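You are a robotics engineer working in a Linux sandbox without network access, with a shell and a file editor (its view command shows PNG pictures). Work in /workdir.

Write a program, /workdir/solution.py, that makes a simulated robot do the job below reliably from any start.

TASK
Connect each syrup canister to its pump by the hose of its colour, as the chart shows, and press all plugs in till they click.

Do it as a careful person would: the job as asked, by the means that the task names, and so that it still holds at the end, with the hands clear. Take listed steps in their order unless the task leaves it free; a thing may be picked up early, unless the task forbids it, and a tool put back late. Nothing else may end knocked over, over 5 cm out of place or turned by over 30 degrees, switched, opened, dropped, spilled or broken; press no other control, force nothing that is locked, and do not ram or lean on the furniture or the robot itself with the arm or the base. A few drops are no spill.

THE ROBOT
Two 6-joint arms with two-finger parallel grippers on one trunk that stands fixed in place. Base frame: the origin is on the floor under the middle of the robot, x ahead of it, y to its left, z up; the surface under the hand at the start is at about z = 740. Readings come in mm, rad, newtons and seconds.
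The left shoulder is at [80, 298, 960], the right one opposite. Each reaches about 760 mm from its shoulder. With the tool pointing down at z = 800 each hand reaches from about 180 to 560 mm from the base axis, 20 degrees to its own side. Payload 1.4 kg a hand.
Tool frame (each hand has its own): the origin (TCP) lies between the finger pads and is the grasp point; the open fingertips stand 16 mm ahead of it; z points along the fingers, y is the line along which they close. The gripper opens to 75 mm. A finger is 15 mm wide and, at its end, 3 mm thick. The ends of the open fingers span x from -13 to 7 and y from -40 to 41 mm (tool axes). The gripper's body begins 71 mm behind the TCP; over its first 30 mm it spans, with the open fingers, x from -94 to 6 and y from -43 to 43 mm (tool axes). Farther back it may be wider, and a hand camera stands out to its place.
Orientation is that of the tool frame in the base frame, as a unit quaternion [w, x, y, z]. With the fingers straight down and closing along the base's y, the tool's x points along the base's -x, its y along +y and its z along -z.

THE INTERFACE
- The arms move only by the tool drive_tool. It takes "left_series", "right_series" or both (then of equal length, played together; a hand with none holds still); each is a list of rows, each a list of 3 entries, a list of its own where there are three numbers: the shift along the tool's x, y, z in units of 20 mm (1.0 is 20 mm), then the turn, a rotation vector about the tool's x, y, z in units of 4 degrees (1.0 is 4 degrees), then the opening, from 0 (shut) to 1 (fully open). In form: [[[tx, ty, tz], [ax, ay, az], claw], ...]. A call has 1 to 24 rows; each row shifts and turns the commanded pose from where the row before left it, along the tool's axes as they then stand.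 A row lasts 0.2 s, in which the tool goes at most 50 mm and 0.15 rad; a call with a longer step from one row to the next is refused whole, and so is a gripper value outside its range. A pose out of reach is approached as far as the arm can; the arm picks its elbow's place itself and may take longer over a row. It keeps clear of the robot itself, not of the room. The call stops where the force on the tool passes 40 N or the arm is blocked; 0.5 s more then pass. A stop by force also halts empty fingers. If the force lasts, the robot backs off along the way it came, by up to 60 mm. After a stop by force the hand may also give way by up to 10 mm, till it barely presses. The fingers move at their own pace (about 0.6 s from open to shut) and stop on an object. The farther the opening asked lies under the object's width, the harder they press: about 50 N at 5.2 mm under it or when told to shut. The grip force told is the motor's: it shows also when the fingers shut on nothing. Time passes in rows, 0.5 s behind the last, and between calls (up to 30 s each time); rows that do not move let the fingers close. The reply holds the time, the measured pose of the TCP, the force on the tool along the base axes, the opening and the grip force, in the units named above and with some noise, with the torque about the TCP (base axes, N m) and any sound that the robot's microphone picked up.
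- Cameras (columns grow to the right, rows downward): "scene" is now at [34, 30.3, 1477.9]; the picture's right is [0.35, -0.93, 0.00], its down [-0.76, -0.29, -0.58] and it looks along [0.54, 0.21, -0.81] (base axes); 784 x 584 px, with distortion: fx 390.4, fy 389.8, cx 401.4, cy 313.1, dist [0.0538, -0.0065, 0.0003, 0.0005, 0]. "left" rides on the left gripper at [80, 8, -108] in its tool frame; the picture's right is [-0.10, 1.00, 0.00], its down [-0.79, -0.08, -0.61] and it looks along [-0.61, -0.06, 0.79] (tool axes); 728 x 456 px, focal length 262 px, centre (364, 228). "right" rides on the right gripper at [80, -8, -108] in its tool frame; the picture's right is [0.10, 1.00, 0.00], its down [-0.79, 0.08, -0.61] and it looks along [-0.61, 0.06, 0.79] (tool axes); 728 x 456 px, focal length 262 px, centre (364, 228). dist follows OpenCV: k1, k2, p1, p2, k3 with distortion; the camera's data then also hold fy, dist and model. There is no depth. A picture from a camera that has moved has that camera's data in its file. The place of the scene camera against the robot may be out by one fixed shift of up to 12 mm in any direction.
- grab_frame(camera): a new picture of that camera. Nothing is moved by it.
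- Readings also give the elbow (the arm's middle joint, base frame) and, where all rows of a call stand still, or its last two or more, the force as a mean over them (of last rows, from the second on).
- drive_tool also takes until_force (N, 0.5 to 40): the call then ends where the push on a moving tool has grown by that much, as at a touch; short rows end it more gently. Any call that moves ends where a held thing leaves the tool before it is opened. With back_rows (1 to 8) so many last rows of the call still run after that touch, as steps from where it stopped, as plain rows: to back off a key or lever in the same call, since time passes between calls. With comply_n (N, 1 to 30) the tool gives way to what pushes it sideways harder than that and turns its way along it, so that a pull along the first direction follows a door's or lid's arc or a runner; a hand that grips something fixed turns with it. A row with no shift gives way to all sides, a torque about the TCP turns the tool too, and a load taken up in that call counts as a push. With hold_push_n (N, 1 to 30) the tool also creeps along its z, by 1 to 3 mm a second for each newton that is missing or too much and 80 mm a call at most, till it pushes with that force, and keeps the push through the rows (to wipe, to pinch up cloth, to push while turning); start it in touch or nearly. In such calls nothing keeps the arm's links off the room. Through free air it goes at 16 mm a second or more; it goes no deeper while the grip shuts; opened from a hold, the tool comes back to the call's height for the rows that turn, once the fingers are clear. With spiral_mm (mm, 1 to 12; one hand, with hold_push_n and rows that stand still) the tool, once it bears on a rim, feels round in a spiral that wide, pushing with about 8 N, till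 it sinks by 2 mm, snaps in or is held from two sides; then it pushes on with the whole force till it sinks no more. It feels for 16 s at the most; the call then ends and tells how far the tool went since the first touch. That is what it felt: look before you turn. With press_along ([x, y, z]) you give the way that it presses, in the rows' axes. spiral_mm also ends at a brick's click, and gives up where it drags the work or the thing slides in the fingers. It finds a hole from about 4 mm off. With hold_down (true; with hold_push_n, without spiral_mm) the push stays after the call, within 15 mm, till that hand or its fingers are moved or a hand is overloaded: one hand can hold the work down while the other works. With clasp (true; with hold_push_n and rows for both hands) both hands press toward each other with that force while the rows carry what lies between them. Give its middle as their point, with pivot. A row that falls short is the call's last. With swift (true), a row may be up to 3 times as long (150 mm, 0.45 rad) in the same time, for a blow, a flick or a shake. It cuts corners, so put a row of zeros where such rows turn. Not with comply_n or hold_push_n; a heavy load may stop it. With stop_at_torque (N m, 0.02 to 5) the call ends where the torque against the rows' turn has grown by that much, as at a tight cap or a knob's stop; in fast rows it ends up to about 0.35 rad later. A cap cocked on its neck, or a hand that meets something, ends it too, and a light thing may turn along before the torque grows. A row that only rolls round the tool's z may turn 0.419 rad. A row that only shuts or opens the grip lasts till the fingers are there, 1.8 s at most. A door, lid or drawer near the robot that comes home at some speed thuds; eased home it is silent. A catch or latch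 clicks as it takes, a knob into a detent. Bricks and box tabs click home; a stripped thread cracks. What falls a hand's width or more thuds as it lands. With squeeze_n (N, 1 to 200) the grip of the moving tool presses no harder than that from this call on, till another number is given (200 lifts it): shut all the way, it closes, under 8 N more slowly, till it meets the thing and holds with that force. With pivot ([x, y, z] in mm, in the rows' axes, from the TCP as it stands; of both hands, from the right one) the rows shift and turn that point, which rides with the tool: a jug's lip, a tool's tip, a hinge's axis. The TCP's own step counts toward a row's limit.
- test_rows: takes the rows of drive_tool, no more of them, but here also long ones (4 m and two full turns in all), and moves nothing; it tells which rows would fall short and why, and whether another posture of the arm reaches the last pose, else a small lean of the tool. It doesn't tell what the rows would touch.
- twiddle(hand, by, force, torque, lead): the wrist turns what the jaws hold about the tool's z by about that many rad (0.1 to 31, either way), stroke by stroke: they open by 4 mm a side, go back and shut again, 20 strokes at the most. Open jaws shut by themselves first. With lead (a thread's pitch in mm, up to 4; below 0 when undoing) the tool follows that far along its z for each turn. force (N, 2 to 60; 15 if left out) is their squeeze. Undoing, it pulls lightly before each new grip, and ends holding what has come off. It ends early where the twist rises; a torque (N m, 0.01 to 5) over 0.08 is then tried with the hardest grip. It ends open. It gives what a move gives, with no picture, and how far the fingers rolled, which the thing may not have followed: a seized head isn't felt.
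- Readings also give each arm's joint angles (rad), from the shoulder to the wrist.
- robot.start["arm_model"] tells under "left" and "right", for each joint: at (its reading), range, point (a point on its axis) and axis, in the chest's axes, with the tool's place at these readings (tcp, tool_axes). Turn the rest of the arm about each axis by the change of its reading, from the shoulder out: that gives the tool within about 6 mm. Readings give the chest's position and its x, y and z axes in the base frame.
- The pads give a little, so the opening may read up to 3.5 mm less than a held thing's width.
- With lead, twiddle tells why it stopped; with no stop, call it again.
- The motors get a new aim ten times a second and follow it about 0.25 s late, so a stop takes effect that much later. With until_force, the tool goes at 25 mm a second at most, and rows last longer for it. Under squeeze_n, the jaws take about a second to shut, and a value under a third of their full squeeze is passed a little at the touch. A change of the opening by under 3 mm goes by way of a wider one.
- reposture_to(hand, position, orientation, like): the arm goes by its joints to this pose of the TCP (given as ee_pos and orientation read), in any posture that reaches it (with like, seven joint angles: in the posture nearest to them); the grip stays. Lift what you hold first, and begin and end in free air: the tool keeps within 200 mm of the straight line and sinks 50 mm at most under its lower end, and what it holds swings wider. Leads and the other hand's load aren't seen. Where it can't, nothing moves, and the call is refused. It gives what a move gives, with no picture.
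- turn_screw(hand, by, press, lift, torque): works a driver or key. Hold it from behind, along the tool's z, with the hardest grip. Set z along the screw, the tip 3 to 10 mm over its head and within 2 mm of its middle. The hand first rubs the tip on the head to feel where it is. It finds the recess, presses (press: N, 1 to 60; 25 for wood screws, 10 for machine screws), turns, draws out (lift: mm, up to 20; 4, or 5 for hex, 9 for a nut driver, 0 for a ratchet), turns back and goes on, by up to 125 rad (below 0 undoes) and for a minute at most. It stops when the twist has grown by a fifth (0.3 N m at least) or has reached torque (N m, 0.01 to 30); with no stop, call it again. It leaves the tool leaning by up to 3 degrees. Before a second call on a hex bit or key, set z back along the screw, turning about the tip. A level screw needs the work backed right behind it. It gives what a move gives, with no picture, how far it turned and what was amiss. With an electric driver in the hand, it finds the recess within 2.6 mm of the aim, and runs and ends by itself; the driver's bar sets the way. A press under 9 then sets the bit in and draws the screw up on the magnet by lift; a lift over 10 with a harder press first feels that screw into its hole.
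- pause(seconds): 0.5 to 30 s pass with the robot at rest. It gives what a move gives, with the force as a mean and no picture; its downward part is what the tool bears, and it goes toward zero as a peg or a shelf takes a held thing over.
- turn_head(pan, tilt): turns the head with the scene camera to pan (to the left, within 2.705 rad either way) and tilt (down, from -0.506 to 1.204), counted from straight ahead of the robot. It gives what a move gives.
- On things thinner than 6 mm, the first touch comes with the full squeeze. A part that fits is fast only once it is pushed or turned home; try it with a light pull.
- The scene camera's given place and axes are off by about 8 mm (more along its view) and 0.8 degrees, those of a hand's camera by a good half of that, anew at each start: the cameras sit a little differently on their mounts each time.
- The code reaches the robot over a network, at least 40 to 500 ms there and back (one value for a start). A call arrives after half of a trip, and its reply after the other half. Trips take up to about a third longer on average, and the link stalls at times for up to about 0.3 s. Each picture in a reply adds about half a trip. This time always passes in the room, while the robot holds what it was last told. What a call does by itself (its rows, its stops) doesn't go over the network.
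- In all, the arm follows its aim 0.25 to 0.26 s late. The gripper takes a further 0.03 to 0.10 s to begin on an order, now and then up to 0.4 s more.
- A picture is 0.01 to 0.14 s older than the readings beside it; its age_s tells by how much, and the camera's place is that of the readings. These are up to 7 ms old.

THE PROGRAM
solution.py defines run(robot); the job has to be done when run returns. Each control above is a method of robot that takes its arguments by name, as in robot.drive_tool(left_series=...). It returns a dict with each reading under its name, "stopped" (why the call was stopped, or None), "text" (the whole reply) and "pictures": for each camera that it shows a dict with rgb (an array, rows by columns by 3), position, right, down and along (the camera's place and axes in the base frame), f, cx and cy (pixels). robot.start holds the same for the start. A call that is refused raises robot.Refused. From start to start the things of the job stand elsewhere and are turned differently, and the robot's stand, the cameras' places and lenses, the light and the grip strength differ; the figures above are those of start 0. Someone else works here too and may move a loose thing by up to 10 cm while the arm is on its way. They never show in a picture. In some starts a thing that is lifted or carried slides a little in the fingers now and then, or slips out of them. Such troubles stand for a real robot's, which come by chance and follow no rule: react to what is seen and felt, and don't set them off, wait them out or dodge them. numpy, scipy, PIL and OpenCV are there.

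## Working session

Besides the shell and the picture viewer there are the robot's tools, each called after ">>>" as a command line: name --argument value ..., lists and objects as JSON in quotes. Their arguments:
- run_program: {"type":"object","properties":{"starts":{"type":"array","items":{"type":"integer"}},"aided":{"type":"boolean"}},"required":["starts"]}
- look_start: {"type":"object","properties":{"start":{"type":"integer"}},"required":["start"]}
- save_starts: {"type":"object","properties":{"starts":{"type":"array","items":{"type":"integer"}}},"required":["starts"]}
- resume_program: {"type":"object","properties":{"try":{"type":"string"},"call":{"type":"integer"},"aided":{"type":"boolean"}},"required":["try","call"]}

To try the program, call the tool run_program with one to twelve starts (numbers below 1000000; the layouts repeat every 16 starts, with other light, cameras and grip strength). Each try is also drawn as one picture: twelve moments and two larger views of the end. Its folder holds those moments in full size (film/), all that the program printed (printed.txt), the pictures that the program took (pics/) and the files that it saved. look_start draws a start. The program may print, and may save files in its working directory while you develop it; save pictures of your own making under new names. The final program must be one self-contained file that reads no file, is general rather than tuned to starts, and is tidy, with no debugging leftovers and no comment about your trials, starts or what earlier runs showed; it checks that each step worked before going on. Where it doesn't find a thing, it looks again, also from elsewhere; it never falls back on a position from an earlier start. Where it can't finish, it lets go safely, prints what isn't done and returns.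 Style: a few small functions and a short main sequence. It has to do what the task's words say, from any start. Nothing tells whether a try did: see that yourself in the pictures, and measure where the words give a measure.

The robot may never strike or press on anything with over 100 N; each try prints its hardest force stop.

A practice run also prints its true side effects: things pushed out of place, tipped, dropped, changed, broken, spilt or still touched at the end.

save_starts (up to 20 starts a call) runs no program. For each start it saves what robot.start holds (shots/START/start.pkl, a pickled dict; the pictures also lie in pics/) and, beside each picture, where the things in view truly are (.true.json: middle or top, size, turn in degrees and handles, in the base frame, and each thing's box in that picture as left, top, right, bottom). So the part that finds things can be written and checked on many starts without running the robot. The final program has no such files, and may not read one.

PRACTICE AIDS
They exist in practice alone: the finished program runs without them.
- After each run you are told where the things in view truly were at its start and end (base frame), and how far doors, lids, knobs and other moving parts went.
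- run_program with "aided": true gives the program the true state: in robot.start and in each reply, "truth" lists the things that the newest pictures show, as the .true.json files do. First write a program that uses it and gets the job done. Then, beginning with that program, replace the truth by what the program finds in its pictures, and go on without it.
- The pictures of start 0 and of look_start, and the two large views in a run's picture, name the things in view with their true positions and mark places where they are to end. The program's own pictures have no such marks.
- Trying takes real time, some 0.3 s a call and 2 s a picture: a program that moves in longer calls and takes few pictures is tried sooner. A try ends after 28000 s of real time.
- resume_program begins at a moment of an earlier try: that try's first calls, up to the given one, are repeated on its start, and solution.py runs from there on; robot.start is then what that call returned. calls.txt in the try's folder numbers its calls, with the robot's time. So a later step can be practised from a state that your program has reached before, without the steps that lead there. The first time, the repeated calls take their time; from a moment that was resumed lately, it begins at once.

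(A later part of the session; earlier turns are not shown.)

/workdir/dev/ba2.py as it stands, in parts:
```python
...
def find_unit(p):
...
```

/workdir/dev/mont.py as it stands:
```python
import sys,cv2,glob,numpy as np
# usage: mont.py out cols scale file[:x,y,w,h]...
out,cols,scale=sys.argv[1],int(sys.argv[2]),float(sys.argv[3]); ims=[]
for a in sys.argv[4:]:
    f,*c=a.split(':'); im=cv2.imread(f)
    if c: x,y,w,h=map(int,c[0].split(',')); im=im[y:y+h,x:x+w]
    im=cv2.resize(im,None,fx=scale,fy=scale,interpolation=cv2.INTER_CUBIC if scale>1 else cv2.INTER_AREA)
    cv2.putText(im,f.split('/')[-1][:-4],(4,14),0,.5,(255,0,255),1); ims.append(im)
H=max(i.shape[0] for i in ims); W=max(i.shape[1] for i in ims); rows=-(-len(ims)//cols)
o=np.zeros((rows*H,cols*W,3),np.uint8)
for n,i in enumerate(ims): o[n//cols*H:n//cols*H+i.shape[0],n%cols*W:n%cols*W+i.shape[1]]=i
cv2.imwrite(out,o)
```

View /tmp/m.png

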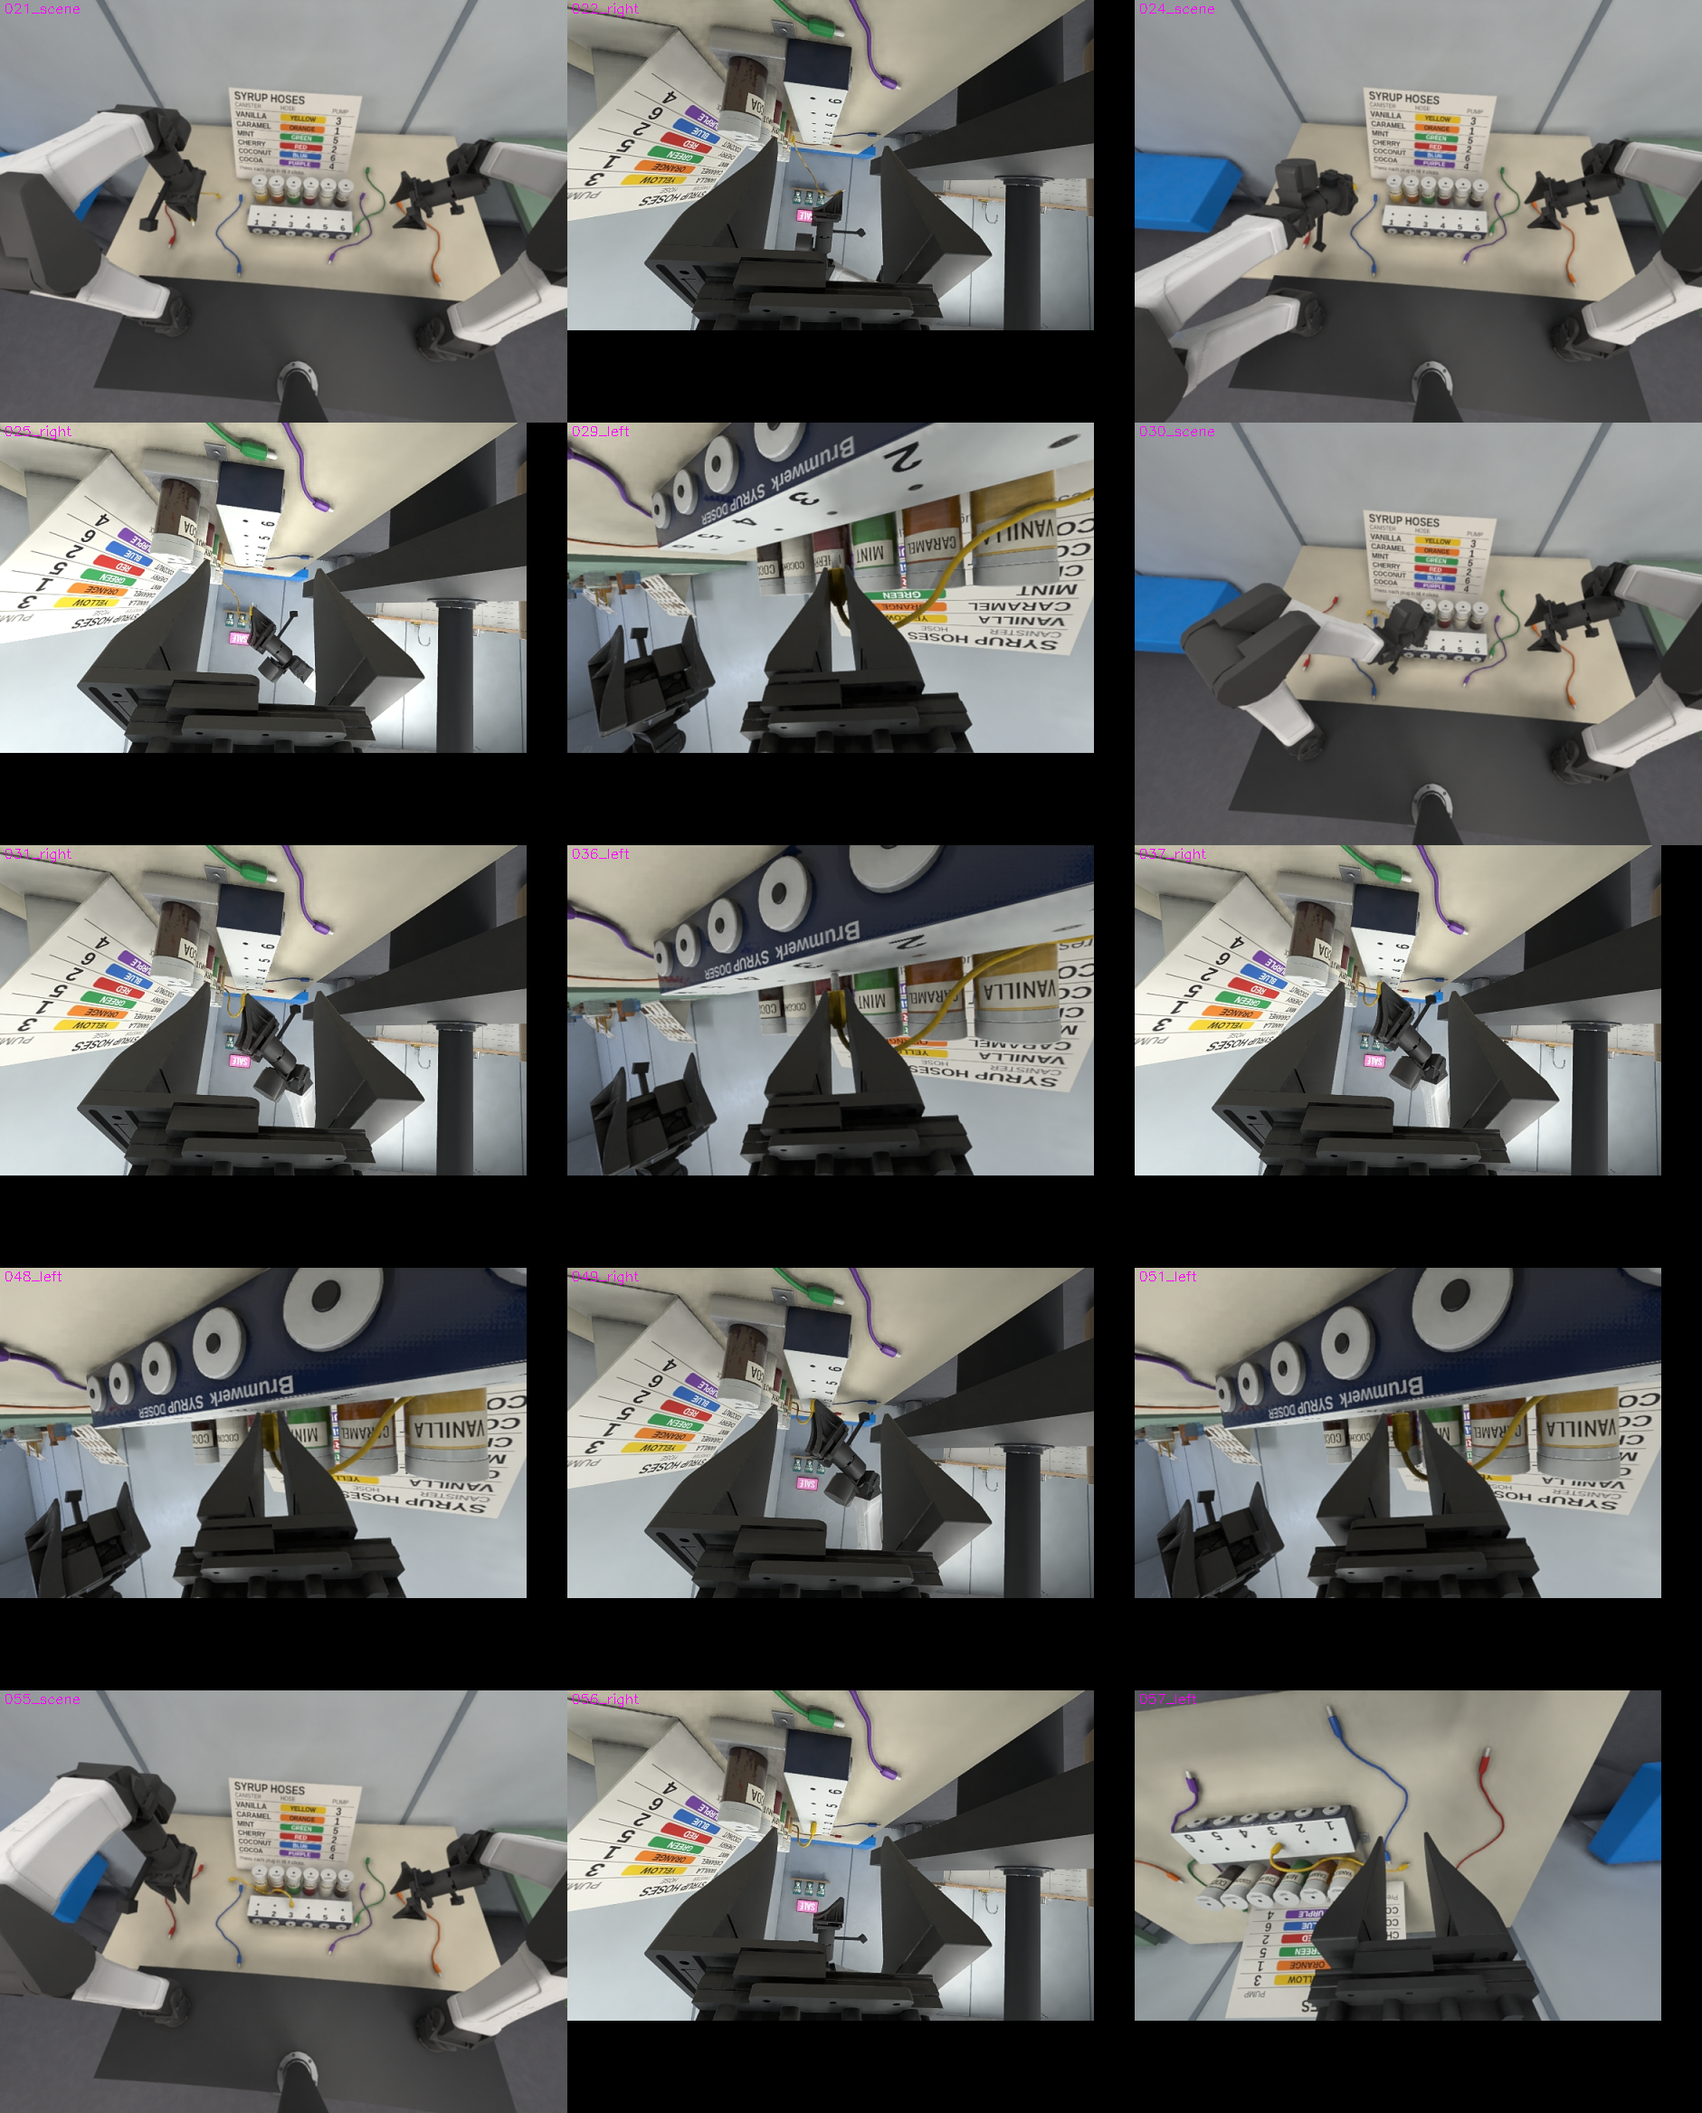

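```bash
cd /workdir; cat dev/ex4.py | tail -20; for r in 006 007 009; do echo == $r; cut -c1-260 runs/${r}_start8/printed.txt | tail -32; done; python3 - <<'E'
import pickle,numpy as np,sys
sys.path.insert(0,'dev')
from ba2 import *
d=pickle.load(open('shots/0/start.pkl','rb')); print(d['arm_model']['left']['range'], d['arm_model']['right']['range']); print(d.keys()); print(d['text'][:1500])
for s in range(16):
    p=pickle.load(open(f'shots/{s}/start.pkl','rb'))['pictures']['scene']
    U,idx,uv=find_unit(p); print(s,U[:3,3],len(idx))
E
```

```text
def run(robot):
    print(robot.start.keys())
    T=read_pose(robot.start,'left'); d=T[:3,:3].T@[0,0,-1]
    def go(v,o=0,**kw):
        r=robot.drive_tool(left_series=[[list(np.array(v)/20),[0,0,0],o]],**kw)
        print(r['left_ee_pos'],r['left_ft_force'],r['left_wrist_torque'],r['left_opening'],[l for l in r['text'].split('\n') if not l.startswith(('left','right','chest','head'))],[k for k in r if not k.startswith(('left','right','chest','head'))])
        return r
    for i in range(9):
        r=go(d*3)
        if r['stopped'] or 'click' in r['text']: break
    r=snap(robot,'left'); print([(t['centre'],t['tilt']) for t in r['truth'] if t['name']=='yellow hose plug']); snap(robot,'right')
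    for i in range(12):
        r=go(-d*4)
    r=snap(robot,'left'); print([(t['centre'],t['tilt']) for t in r['truth'] if t['name']=='yellow hose plug'])
== 006
dict_keys(['stopped', 'text', 'clock', 'left_ee_pos', 'left_orientation', 'left_ft_force', 'left_wrist_torque', 'left_opening', 'left_grip_force', 'left_joint angles', 'left_elbow', 'right_ee_pos', 'right_orientation', 'right_ft_force', 'right_wrist_torque', '
[395.5, 54.5, 810.1] [-10.4, 7.0, 13.9] [-0.01, 0.23, 0.01] 11.9 ['clock: 39.6'] ['stopped', 'text', 'clock', 'truth', 'pictures']
[395.8, 54.6, 809.8] [-12.5, 9.8, 18.8] [0.0, 0.22, -0.09] 11.9 ['clock: 40.5'] ['stopped', 'text', 'clock', 'truth', 'pictures']
[395.7, 54.8, 809.5] [-16.3, 10.7, 20.7] [-0.05, 0.28, -0.05] 11.9 ['clock: 41.3'] ['stopped', 'text', 'clock', 'truth', 'pictures']
[395.7, 54.9, 809.1] [-19.8, 13.1, 25.6] [-0.06, 0.26, -0.09] 11.9 ['clock: 42.1'] ['stopped', 'text', 'clock', 'truth', 'pictures']
[395.6, 54.8, 808.9] [-20.5, 14.6, 27.1] [-0.09, 0.33, -0.11] 11.9 ['clock: 43.0'] ['stopped', 'text', 'clock', 'truth', 'pictures']
[395.4, 55.4, 810.8] [0.6, -0.4, -1.0] [0.03, 0.02, 0.0] 11.9 ['clock: 43.9', 'stops so far: 1, the hardest at 44 N', 'stopped in row 1 (left hand): the force on the tool passed its limit at 44 N (the readings are from after the stop); the commanded pose is no
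[([405.0, 48.0, 810.0], 1), ([531.0, 288.0, 756.0], 46)]
[395.5, 55.3, 811.1] [1.6, -0.9, -3.6] [-0.08, -0.04, 0.03] 11.9 ['clock: 45.2', 'stops so far: 1, the hardest at 44 N'] ['stopped', 'text', 'clock', 'stops so far', 'truth', 'pictures']
[395.4, 55.2, 811.6] [5.2, -3.5, -7.6] [-0.04, -0.1, 0.02] 11.9 ['clock: 46.1', 'stops so far: 1, the hardest at 44 N'] ['stopped', 'text', 'clock', 'stops so far', 'truth', 'pictures']
[395.1, 54.7, 812.0] [6.7, -4.9, -9.9] [-0.08, -0.09, -0.02] 11.9 ['clock: 47.0', 'stops so far: 1, the hardest at 44 N'] ['stopped', 'text', 'clock', 'stops so far', 'truth', 'pictures']
[396.4, 53.4, 825.6] [1.6, -0.8, -2.8] [-0.03, -0.03, 0.01] 11.9 ['clock: 47.8', 'stops so far: 1, the hardest at 44 N'] ['stopped', 'text', 'clock', 'stops so far', 'truth', 'pictures']
[394.6, 54.7, 826.9] [0.6, -0.6, -0.6] [-0.02, -0.05, 0.03] 11.9 ['clock: 48.6', 'stops so far: 1, the hardest at 44 N'] ['stopped', 'text', 'clock', 'stops so far', 'truth', 'pictures']
[394.8, 56.3, 830.8] [0.0, -1.7, -2.8] [-0.05, -0.02, 0.06] 11.9 ['clock: 49.5', 'stops so far: 1, the hardest at 44 N'] ['stopped', 'text', 'clock', 'stops so far', 'truth', 'pictures']
[393.4, 56.4, 833.8] [0.0, 0.1, -0.8] [-0.03, -0.02, -0.03] 11.9 ['clock: 50.4', 'stops so far: 1, the hardest at 44 N'] ['stopped', 'text', 'clock', 'stops so far', 'truth', 'pictures']
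[393.5, 56.8, 837.1] [0.2, 0.7, -1.9] [-0.08, -0.03, 0.01] 11.9 ['clock: 51.2', 'stops so far: 1, the hardest at 44 N'] ['stopped', 'text', 'clock', 'stops so far', 'truth', 'pictures']
[392.6, 56.3, 842.0] [0.4, 0.7, -3.5] [-0.08, -0.08, -0.02] 11.9 ['clock: 52.1', 'stops so far: 1, the hardest at 44 N'] ['stopped', 'text', 'clock', 'stops so far', 'truth', 'pictures']
[393.4, 55.9, 845.3] [0.1, 1.0, -1.6] [-0.04, 0.01, 0.02] 11.9 ['clock: 52.9', 'stops so far: 1, the hardest at 44 N'] ['stopped', 'text', 'clock', 'stops so far', 'truth', 'pictures']
[393.3, 56.4, 849.6] [0.2, 0.2, -1.8] [0.0, -0.04, 0.03] 11.9 ['clock: 53.8', 'stops so far: 1, the hardest at 44 N'] ['stopped', 'text', 'clock', 'stops so far', 'truth', 'pictures']
[393.5, 57.1, 853.2] [2.1, -0.9, -3.0] [-0.04, 0.0, 0.01] 11.9 ['clock: 54.7', 'stops so far: 1, the hardest at 44 N'] ['stopped', 'text', 'clock', 'stops so far', 'truth', 'pictures']
[([403.0, 50.0, 852.0], 1)]
== 007
   settle [-0.33 -0.72 -0.34]
   settle [-0.33 -0.72 -0.34]
12.1 55.1
[([279.0, 333.0, 746.0], -97.0, 90), ([563.0, 308.0, 746.0], -96.0, 90)] [292.73 335.94 758.66]
[[ 0.57  0.    0.82 20.41]
 [-0.    1.   -0.    0.67]
 [-0.82  0.    0.57 29.07]
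 [ 0.    0.    0.    1.  ]]
   settle [ 0.25  0.34 -0.4 ]
   settle [ 0.35  0.44 -0.4 ]
   settle [-0.92  0.13 -0.41]
[([404.0, 47.0, 821.0], -96.0, 1), ([529.0, 282.0, 757.0], 69.0, 41)] [407.97  51.87 797.24] [408.81  51.95 793.6 ]
0 [-1.36 -0.99  1.94] [-1.4, 2.6, 2.5] lag [-0.7   3.57  2.9  -5.77  3.91 -3.35] tau [-0.49 -0.54  0.35  0.14  0.2  -0.07] ["left joints allow a turn about the tool's z of: [2.094, -1.92]"]
1 [-0.23 -0.08  0.33] [0.0, 0.6, 1.5] lag [ 2.    7.55  2.97 -7.5   3.1  -1.65] tau [-0.19 -0.47 -0.25 -0.12  0.06 -0.  ] ["left joints allow a turn about the tool's z of: [2.094, -1.92]"]
2 [ 0.33  0.05 -1.43] [-2.9, 1.9, 5.0] lag [ 2.31 10.64  1.45 -5.51  1.25 -2.32] tau [ 0.07 -1.44 -0.15 -0.19  0.04 -0.  ] ["left joints allow a turn about the tool's z of: [2.094, -1.92]"]
3 [ 0.46  0.58 -3.61] [-2.2, 2.6, 3.4] lag [ 3.48 13.85 -2.01 -2.59  1.79 -0.64] tau [-0.35 -0.83  0.31  0.05  0.19 -0.03] ["left joints allow a turn about the tool's z of: [2.094, -1.92]"]
4 [ 0.65  0.25 -4.74] [-5.2, 2.3, 7.1] lag [ 2.52 20.15 -1.31 -7.97  0.42 -0.76] tau [ 0.47 -1.85  0.16 -0.08 -0.1   0.05] ["left joints allow a turn about the tool's z of: [2.094, -1.92]"]
5 [ 0.7   0.52 -5.79] [-6.6, 4.4, 9.5] lag [  3.31  28.31  -2.   -14.47   1.24   0.26] tau [ 0.14 -2.49  0.34 -0.11  0.06 -0.02] ["left joints allow a turn about the tool's z of: [2.094, -1.92]"]
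6 [ 0.98 -0.27 -6.3 ] [-7.5, 4.6, 11.5] lag [-0.02 34.62 -5.36 -9.99 -3.69  0.65] tau [ 0.26 -3.14  0.09 -0.32  0.07  0.  ] ["left joints allow a turn about the tool's z of: [2.094, -1.92]"]
7 [ 2.78  0.1  -6.81] [-9.0, 4.5, 11.1] lag [ 1.29 39.27 -7.04 -4.74 -7.21  3.45] tau [ 0.68 -2.87  0.62 -0.13 -0.11  0.04] ["left joints allow a turn about the tool's z of: [2.094, -1.92]"]
8 [ 2.82 -1.69 -7.15] [-11.0, 7.5, 15.3] lag [ -4.63  45.47  -7.79  -3.7  -13.52   2.62] tau [ 0.22 -3.97  0.77 -0.23  0.14 -0.07] ["left joints allow a turn about the tool's z of: [2.094, -1.92]"]
9 [  3.48  -0.73 -10.6 ] [-10.7, 6.9, 13.4] lag [ -2.97  42.84 -10.58   3.27 -16.25   1.48] tau [ 0.28 -3.43  1.01 -0.18  0.13 -0.01] ["left joints allow a turn about the tool's z of: [2.094, -1.92]", 'heard: snap']
10 [  3.77  -0.62 -10.83] [-13.0, 8.0, 16.9] lag [ -1.07  51.85 -16.29   7.24 -12.93   2.78] tau [ 0.48 -4.33  1.09 -0.29  0.09 -0.01] ["left joints allow a turn about the tool's z of: [2.094, -1.92]"]
11 [  4.1   -0.63 -10.92] [-15.7, 10.8, 21.1] lag [ -0.44  63.59 -15.54  -4.27 -12.22   3.71] tau [ 0.16 -5.46  1.33 -0.42  0.32 -0.08] ["left joints allow a turn about the tool's z of: [2.094, -1.92]"]
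12 [  4.51  -0.6  -10.97] [-16.4, 11.0, 21.3] lag [ -1.18  73.11 -19.48  -3.76 -15.34   3.57] tau [ 0.27 -5.47  1.51 -0.42  0.3  -0.09] ["left joints allow a turn about the tool's z of: [2.094, -1.92]"]
[([406.0, 47.0, 808.0], -97.0, 4), ([532.0, 286.0, 755.0], 69.0, 47)]
== 009
 [ 0.    1.    0.    0.06]
 [-0.82  0.    0.57 28.92]
 [ 0.    0.    0.    1.  ]]
   settle [-0.39  0.16 -0.61]
   settle [-0.29  0.35 -0.88]
(0, 0) [-1.32  1.22  6.58] [0.2  0.87 4.62] [0.17 0.71 1.67] [-0.29  0.21 -0.21] [ 0.1   0.07 -1.36] [-0.5, 0.5, 4.1]
(1.5, 0) [ 1.18 -0.33  7.55] [ 3.65 -1.24  7.62] [-0.06  0.08  1.65] [ 0.18  0.83 -0.16] [ 0.22  1.   -1.55] [-2.4, 0.7, 4.1]
(3, 0) [ 2.07 -0.2   7.03] [ 3.15 -0.87  4.3 ] [ 3.21 -0.54  3.39] [ 3.09 -0.52  2.37] [4.15 0.09 2.33] [-3.8, 2.2, 7.7]
(4.5, 0) [4.75 0.   7.39] [ 4.99 -0.15  3.86] [4.52 0.25 2.93] [4.22 0.36 2.47] [ 4.6  -0.77  2.17] [-4.7, 3.3, 8.2]
(-1.5, 0) [-0.8   0.1   8.01] [-1.98  0.39  4.29] [-2.04  0.93  3.07] [-1.95  0.18  1.89] [-0.11 -0.15 -0.74] [-0.2, 0.3, 3.6]
(-3, 0) [-2.45  0.31  7.75] [-3.08  0.36  4.76] [-3.56  0.03  3.46] [-3.29 -0.27  2.51] [-0.35 -0.59 -0.35] [-0.9, 1.5, 4.3]
(-4.5, 0) [-3.78 -0.99  7.97] [-3.71 -1.6   4.47] [-4.32  0.1   3.17] [-4.26  0.01  2.68] [-2.68 -0.1   2.13] [-1.4, 1.2, 5.2]
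(0, 1.5) [-0.57  1.6   6.65] [0.79 1.39 6.19] [-0.68  2.01  2.1 ] [-0.16  1.53 -0.24] [-0.16  1.03 -1.31] [-0.5, -0.4, 4.0]
(0, -1.5) [ 0.09 -1.45  7.85] [ 1.14 -1.12  4.26] [-0.33 -2.11  2.97] [-0.51 -1.71  2.39] [-0.16  0.5  -3.89] [-1.1, 0.5, 5.4]
(0, 3) [0.03 3.07 7.65] [0.41 2.7  4.06] [-0.7   3.56  2.91] [-1.03  3.41  2.3 ] [-0.36  1.03 -1.27] [-2.2, 1.6, 4.7]
(0, -3) [ 1.04 -4.06  8.03] [ 1.14 -4.52  4.53] [ 0.22 -4.05  3.07] [-0.26 -5.02  2.49] [ 0.77 -3.49  2.68] [-3.3, 2.8, 5.9]
[([402.0, 45.0, 836.0], -96.0, 1), ([528.0, 275.0, 756.0], 67.0, 44)] [406.02  48.96 812.15]
   settle [-0.04  0.24 -0.89]
   settle [-0.64 -0.78 -1.09]
0 0 [ 0.8  -0.43  1.81] [-4.8, 3.7, 9.7] lead 1.0 0.01 []
2 0 [-0.13  0.24 -0.32] [-0.3, -0.9, 2.1] lead 18.0 0.05 []
3 0 [-0.22  0.38 -3.98] [-1.1, 1.6, 6.3] lead 26.0 0.08 []
5 0 [-0.58  1.36 -5.26] [-0.6, -0.2, 6.8] lead 43.0 0.14 []
7 0 [-0.76  0.99 -6.21] [-1.0, 1.8, 10.2] lead 60.0 0.19 []
9 0 [-1.5   0.54 -7.29] [-0.3, 1.1, 11.3] lead 75.0 0.24 []
11 2 [ -1.51   1.21 -11.37] [-1.7, 0.7, 10.8] lead 73.0 0.24 ['heard: snap']
13 4 [ -1.3    1.45 -11.38] [-2.3, 1.3, 11.7] lead 73.0 0.24 []
15 6 [ -1.     1.73 -11.58] [-4.0, 1.4, 13.6] lead 73.0 0.24 []
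17 8 [ -0.91   1.78 -11.77] [-6.8, 3.1, 16.6] lead 74.0 0.24 []
19 10 [ -0.91   1.85 -12.02] [-12.0, 5.6, 18.3] lead 73.0 0.24 []
22 13 [ -0.75   2.17 -11.93] [-9.6, 5.6, 19.2] lead 74.0 0.24 []
[([405.0, 48.0, 808.0], -96.0, 0), ([534.0, 286.0, 755.0], 68.0, 48)] [409.2   54.22 781.67]
[[-2.58309, 3.01942], [-1.53589, 2.05949], [0.0, 0.0], [0.03491, 3.05433], [-1.53589, 1.53589], [0.03491, 3.10669], [-2.05949, 2.05949]] [[-2.58309, 3.01942], [-1.53589, 2.05949], [0.0, 0.0], [0.03491, 3.05433], [-1.53589, 1.53589], [0.03491, 3.10669], [-2.05949, 2.05949]]
dict_keys(['stopped', 'text', 'clock', 'left_ee_pos', 'left_orientation', 'left_ft_force', 'left_wrist_torque', 'left_opening', 'left_grip_force', 'left_joint angles', 'left_elbow', 'right_ee_pos', 'right_orientation', 'right_ft_force', 'right_wrist_torque', 'right_opening', 'right_grip_force', 'right_joint angles', 'right_elbow', 'chest position', 'chest axes', 'head pan, tilt', 'pictures', 'arm_model'])
clock: 0.0
left_ee_pos: [287.0, 271.6, 1012.7]
left_orientation: [-0.001, -0.001, 1.0, 0.001]
left_ft_force: [-1.6, 0.5, 0.3]
left_wrist_torque: [0.02, -0.01, -0.06]
left_opening: 75.1
left_grip_force: 0.1
left_joint angles: [0.106, 0.009, 0.0, 1.688, 1.447, 1.573, 0.106]
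left_elbow: [81.7, 298.1, 1225.1]
right_ee_pos: [398.2, -302.0, 883.1]
right_orientation: [-0.001, 0.001, 1.0, -0.003]
right_ft_force: [-0.5, 0.8, -0.7]
right_wrist_torque: [-0.01, 0.03, 0.0]
right_opening: 75.1
right_grip_force: 0.1
right_joint angles: [-0.003, 0.475, 0.0, 1.625, 1.044, 1.578, -0.002]
right_elbow: [199.9, -299.2, 1194.8]
chest position: [0.0, 0.1, 960.0]
chest axes: [[1.0, 0.0, 0.0], [0.0, 1.0, 0.0], [0.0, 0.0, 1.0]]
head pan, tilt: [0.363, 0.953]
0 [409.01 241.65 800.  ] 10
1 [398.84 227.38 800.  ] 12
2 [402.36 120.58 800.  ] 9
3 [395.29 273.88 800.  ] 12
4 [419.88 231.28 800.  ] 11
5 [353.07  62.85 800.  ] 10
6 [417.66 -79.76 800.  ] 12
7 [475.67 226.19 800.  ] 11
8 [406.16  10.05 800.  ] 11
9 [347.61 170.76 800.  ] 12
10 [443.7  272.42 800.  ] 10
11 [445.41 233.92 800.  ] 12
12 [402.07 227.47 800.  ] 12
13 [404.11  11.8  800.  ] 7
14 [412.15  28.27 800.  ] 10
15 [453.08 278.97 800.  ] 12
```

```bash
cd /workdir; python3 - <<'E'
import pickle,numpy as np
L=pickle.load(open('runs/003_start8/log.pkl','rb'))
print(len(L), L[1].keys())
p=L[3]['pictures'][L[3]['side']]
print({k:v for k,v in p.items() if k!='rgb'})
print({k:v for k,v in L[0]['pictures']['scene'].items() if k!='rgb'})
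print(L[3]['read'])
print(L[-1]['arm_model']['left'])
E
grep -h -i -E "short|STOP|reach" runs/*/printed.txt | cut -c1-600 | head; head -5 runs/003_start8/calls.txt | cut -c1-300; cat dev/ex2.py
```

```text
50 dict_keys(['stopped', 'text', 'taken', 'pictures', 'tag', 'read', 'cmd', 'side'])
{'position': array([ 257.9,   16.2, 1016. ]), 'right': array([0.0599, 0.9705, 0.2335]), 'down': array([ 0.2489, -0.241 ,  0.938 ]), 'along': array([ 0.9666,  0.0019, -0.256 ]), 'f': 262.0, 'cx': 364.0, 'cy': 228.0, 'age_s': 0.108}
{'position': array([  27.2,    6.5, 1466.2]), 'right': array([ 0.0893, -0.996 ,  0.    ]), 'down': array([-0.887 , -0.0795, -0.4549]), 'along': array([ 0.4531,  0.0406, -0.8905]), 'f': 320.6, 'cx': 401.4, 'cy': 313.1, 'fy': 320.1, 'dist': array([ 0.0538, -0.0065,  0.0003,  0.0005,  0.    ]), 'model': 'radial', 'age_s': 0.116}
{'stopped': None, 'text': "clock: 19.8\nleft_ee_pos: [388.0, 17.1, 979.7]\nleft_orientation: [0.323, 0.02, 0.942, 0.085]\nleft_ft_force: [3.1, -5.5, 1.8]\nleft_wrist_torque: [0.0, 0.1, 0.08]\nleft_opening: 74.9\nleft_grip_force: 0.0\nleft_joint angles: [0.873, 0.426, 0.0, 1.365, 1.004, 2.169, 0.723]\nleft_elbow: [139.9, 201.7, 1198.3]\nright_ee_pos: [109.6, -557.8, 1008.1]\nright_orientation: [0.0, 0.708, 0.707, -0.001]\nright_ft_force: [-0.7, 1.4, -0.8]\nright_wrist_torque: [-0.01, 0.0, -0.03]\nright_opening: 75.2\nright_grip_force: 0.1\nright_joint angles: [-1.408, 0.131, 0.0, 1.573, 1.436, 1.573, 0.164]\nright_elbow: [65.8, -355.7, 1221.9]\nleft joints allow a turn about the tool's z of: [2.793, -1.222]\nchest position: [-0.1, 0.1, 960.2]\nchest axes: [[1.0, 0.0, 0.0], [0.0, 1.0, 0.0], [0.0, 0.0, 1.0]]\nhead pan, tilt: [0.089, 1.098]", 'clock': 19.8, 'left_ee_pos': [388.0, 17.1, 979.7], 'left_orientation': [0.323, 0.02, 0.942, 0.085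], 'left_ft_force': [3.1, -5.5, 1.8], 'left_wrist_torque': [0.0, 0.1, 0.08], 'left_opening': 74.9, 'left_grip_force': 0.0, 'left_joint angles': [0.873, 0.426, 0.0, 1.365, 1.004, 2.169, 0.723], 'left_elbow': [139.9, 201.7, 1198.3], 'right_ee_pos': [109.6, -557.8, 1008.1], 'right_orientation': [0.0, 0.708, 0.707, -0.001], 'right_ft_force': [-0.7, 1.4, -0.8], 'right_wrist_torque': [-0.01, 0.0, -0.03], 'right_opening': 75.2, 'right_grip_force': 0.1, 'right_joint angles': [-1.408, 0.131, 0.0, 1.573, 1.436, 1.573, 0.164], 'right_elbow': [65.8, -355.7, 1221.9], "left joints allow a turn about the tool's z of": [2.793, -1.222], 'chest position': [-0.1, 0.1, 960.2], 'chest axes': [[1.0, 0.0, 0.0], [0.0, 1.0, 0.0], [0.0, 0.0, 1.0]], 'head pan, tilt': [0.089, 1.098], 'pictures': {}}
{'at': [0.49428, 0.20403, 0.0, 1.47044, 1.46835, 1.56748, 0.49602], 'range': [[-2.58309, 3.01942], [-1.53589, 2.05949], [0.0, 0.0], [0.03491, 3.05433], [-1.53589, 1.53589], [0.03491, 3.10669], [-2.05949, 2.05949]], 'point': [[60.0, 300.0, -40.9], [77.6, 290.5, 0.0], [77.6, 290.5, 0.0], [124.7, 265.1, 258.5], [344.7, 146.5, 292.8], [379.4, 127.9, 218.8], [344.5, 146.5, 183.5]], 'axis': [[0.0, 0.0, -1.0], [0.4745, 0.8803, 0.0], [0.0, 0.0, 0.0], [0.4745, 0.8803, 0.0], [0.4745, 0.8803, 0.0], [0.8803, -0.4745, -0.0012], [0.0027, 0.0023, 1.0]], 'slides': [False, False, False, False, False, False, False], 'tcp': [300.2, 146.1, 52.7], 'tool_axes': [[-1.0, -0.0017, 0.0027], [-0.0017, 1.0, -0.0023], [-0.0027, -0.0023, -1.0]]}
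dict_keys(['stopped', 'text', 'clock', 'left_ee_pos', 'left_orientation', 'left_ft_force', 'left_wrist_torque', 'left_opening', 'left_grip_force', 'left_joint angles', 'left_elbow', 'right_ee_pos', 'right_orientation', 'right_ft_force', 'right_wrist_torque', 'right_opening', 'right_grip_force', 'right_joint angles', 'right_elbow', "left joints allow a turn about the tool's z of", 'chest position', 'chest axes', 'head pan, tilt', 'pictures']) dict_keys([])
dict_keys(['stopped', 'text', 'taken', 'pictures', 'tag'])
STOP stopped in row 1 (left hand): the force on the tool passed its limit at 40 N (the readings are from after the stop); the commanded pose is now the measured one
dict_keys(['stopped', 'text', 'clock', 'left_ee_pos', 'left_orientation', 'left_ft_force', 'left_wrist_torque', 'left_opening', 'left_grip_force', 'left_joint angles', 'left_elbow', 'right_ee_pos', 'right_orientation', 'right_ft_force', 'right_wrist_torque', 'right_opening', 'right_grip_force', 'right_joint angles', 'right_elbow', "left joints allow a turn about the tool's z of", 'chest position', 'chest axes', 'head pan, tilt', 'truth', 'pictures', 'arm_model'])
[395.5, 54.5, 810.1] [-10.4, 7.0, 13.9] [-0.01, 0.23, 0.01] 11.9 ['clock: 39.6'] ['stopped', 'text', 'clock', 'truth', 'pictures']
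[395.8, 54.6, 809.8] [-12.5, 9.8, 18.8] [0.0, 0.22, -0.09] 11.9 ['clock: 40.5'] ['stopped', 'text', 'clock', 'truth', 'pictures']
[395.7, 54.8, 809.5] [-16.3, 10.7, 20.7] [-0.05, 0.28, -0.05] 11.9 ['clock: 41.3'] ['stopped', 'text', 'clock', 'truth', 'pictures']
[395.7, 54.9, 809.1] [-19.8, 13.1, 25.6] [-0.06, 0.26, -0.09] 11.9 ['clock: 42.1'] ['stopped', 'text', 'clock', 'truth', 'pictures']
[395.6, 54.8, 808.9] [-20.5, 14.6, 27.1] [-0.09, 0.33, -0.11] 11.9 ['clock: 43.0'] ['stopped', 'text', 'clock', 'truth', 'pictures']
[395.4, 55.4, 810.8] [0.6, -0.4, -1.0] [0.03, 0.02, 0.0] 11.9 ['clock: 43.9', 'stops so far: 1, the hardest at 44 N', 'stopped in row 1 (left hand): the force on the tool passed its limit at 44 N (the readings are from after the stop); the commanded pose is now the measured one'] ['stopped', 'text', 'clock', 'stops so far', 'stopped in row 1 (left hand)', 'truth', 'pictures']
1 0.9 s drive_tool
2 4.4 s drive_tool
3 5.2 s drive_tool
4 8.9 s drive_tool
5 9.0 s grab_frame
def hand_points(T):
    return apply(T, [[0,0,16],[0,50,-62],[0,-50,-62],[-94,45,-71],[-94,-45,-71],[100,0,-110],[-44,0,-166],[0,40,16],[0,-40,16]])
def run(robot):
    rng = np.random.default_rng(1)
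    arms = {s: Arm(robot, s) for s in ['left','right']}
    K = {s: Kin2(robot.start, s) for s in arms}
    U, idx, uv = find_unit(robot.start['pictures']['scene'])
    park = {'left': tool([0,0,-1],[0,-1,0],[110,560,1010]), 'right': tool([0,0,-1],[0,1,0],[110,-560,1010])}
    for s in arms:
        arms[s].line(pose(arms[s].cmd[:3,:3], np.r_[arms[s].cmd[:2,3], 1010])); arms[s].joints(park[s]); arms[s].report()
    snap(robot,'scene')
    def ok(k, T):
        P = hand_points(T); L = apply(inv(U), P)
        return all(l[0] < 190 and (p[2] > 900 or (l[0] < -70 and p[2] > 800 and p[0] > 200) or (abs(l[1]) > 200 and p[2] > 800 and p[0] > 200)) and (p[2] > 960 or p[0] > 200) for p, l in zip(P, L))
    for s, A in arms.items():
        k = K[s]; n = 0
        for it in range(20000):
            if n >= 24: break
            az = rng.uniform(-1.3, 1.3); el = rng.uniform(0.5, 2.0)
            R = rz(az) @ ry(el - np.pi/2) @ rz(rng.normal(0, .3) if el < 1 else rng.uniform(-1.5,1.5)) @ np.diag([-1, 1, -1])
            T = pose(R, U[:3,3] + [rng.uniform(-150, 110), rng.uniform(-300, 300), rng.uniform(50, 220)])
            if k.margin(T) < .1 or not ok(k, T): continue
            c = apply(T, [80, 0, -108]); H = (apply(U, model([56,90,65])) - c) @ (R @ ry(-0.657))
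            u, v = H[:,1]/H[:,2]*262, H[:,0]/H[:,2]*262
            vis = (H[:,2] > 50) & (H[:,2] < 330) & (abs(u) < 350) & (abs(v) < 220) & ((v > 35) | (abs(u) > 200) | ((abs(u) < 55) & (v > -85))) & (c[2] - apply(U, model([56,90,65]))[:,2] > .25*np.linalg.norm(H,axis=1))
            if vis[:6].sum() < 3 or vis[6:].sum() < 3: continue
            a, b = k.solve(A.cmd), k.solve(T)
            if not all(ok(k, k.fk(a + (b-a)*t)) for t in np.linspace(.1, 1, 12)): continue
            r = A.joints(T, b); n += 1
            g = snap(robot, s); g['read'] = r; g['cmd'] = A.cmd; g['side'] = s
        print(s, n, it)
        A.line(pose(A.cmd[:3,:3], np.r_[A.cmd[:2,3], 1000])); A.joints(park[s])
    LOG.append(robot.start); dump()
```

```bash
cd /workdir; python3 dev/mont.py /tmp/m.png 4 0.62 $(ls runs/003_start13/pics/*_left.png | sed -n '2,40p' | awk 'NR%2==1' | head -12)
```

```text
(no output)
```

View /tmp/m.png

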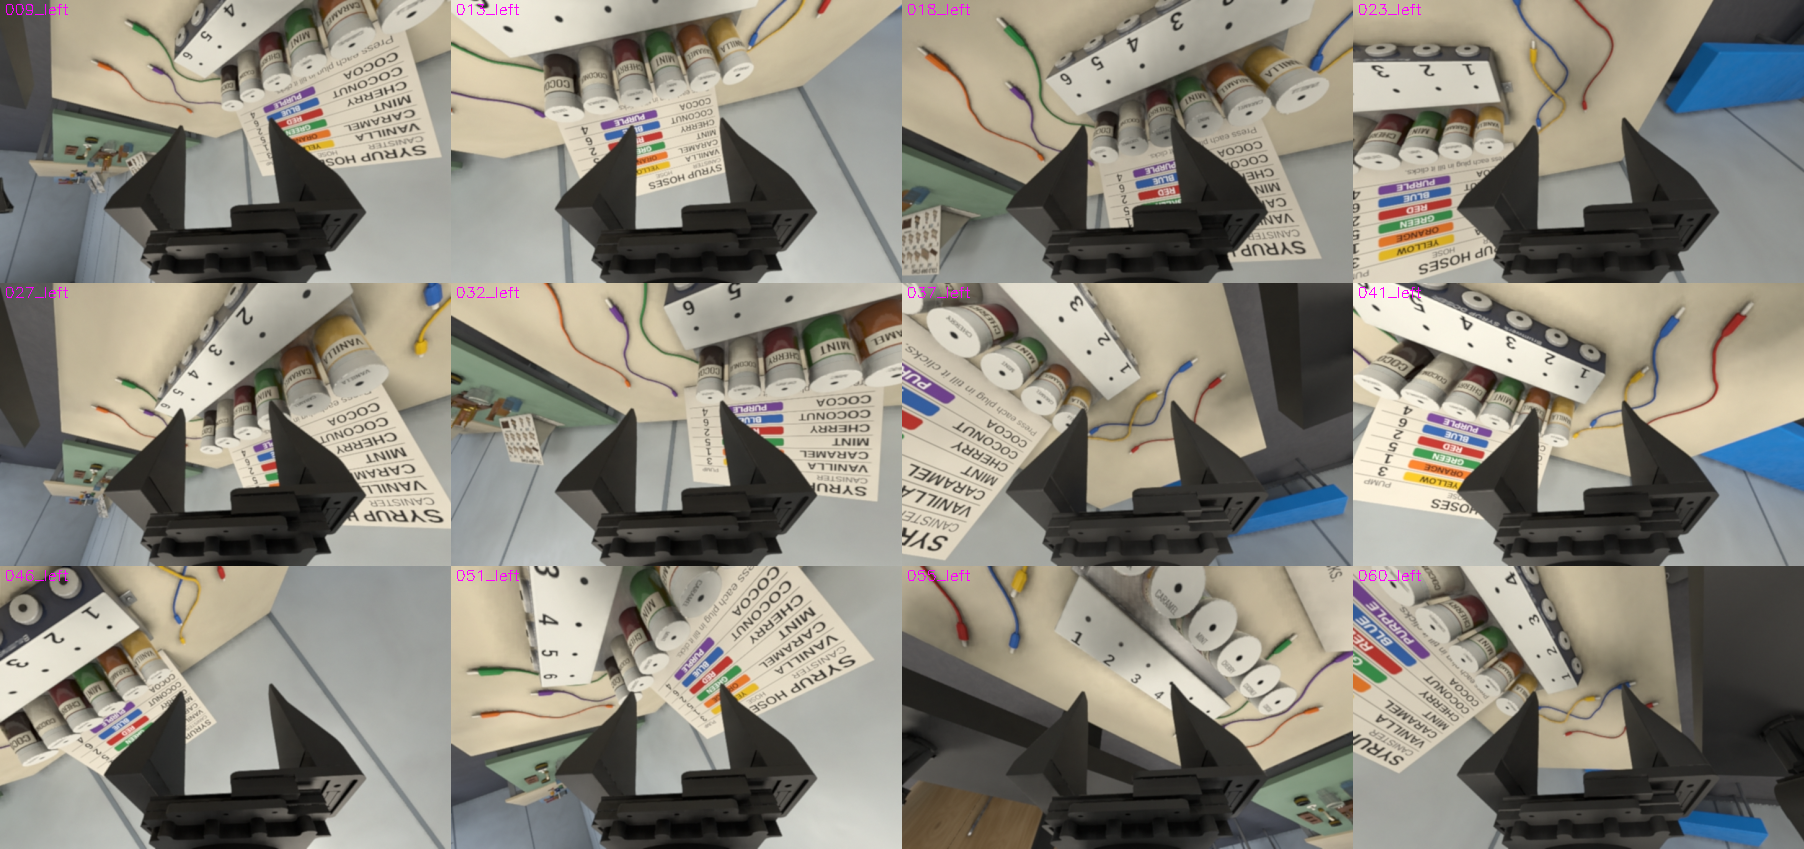

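```bash
cd /workdir/dev; python3 - <<'E'
import pickle,numpy as np,cv2
rows=[]
for st in [8,13,6]:
    L=pickle.load(open(f'../runs/003_start{st}/log.pkl','rb')); row=[]
    for side in ['left','right']:
        ims=[g['pictures'][side]['rgb'] for g in L[1:-1] if g['side']==side][:7]
        m=np.sort(np.array(ims).mean(3),0)[-2].astype(np.uint8)
        row.append(cv2.resize(m[165:255,250:480],None,fx=4,fy=4,interpolation=cv2.INTER_NEAREST))
    rows.append(np.hstack(row))
cv2.imwrite('/tmp/m.png',np.vstack(rows))
E
```

```text
(no output)
```

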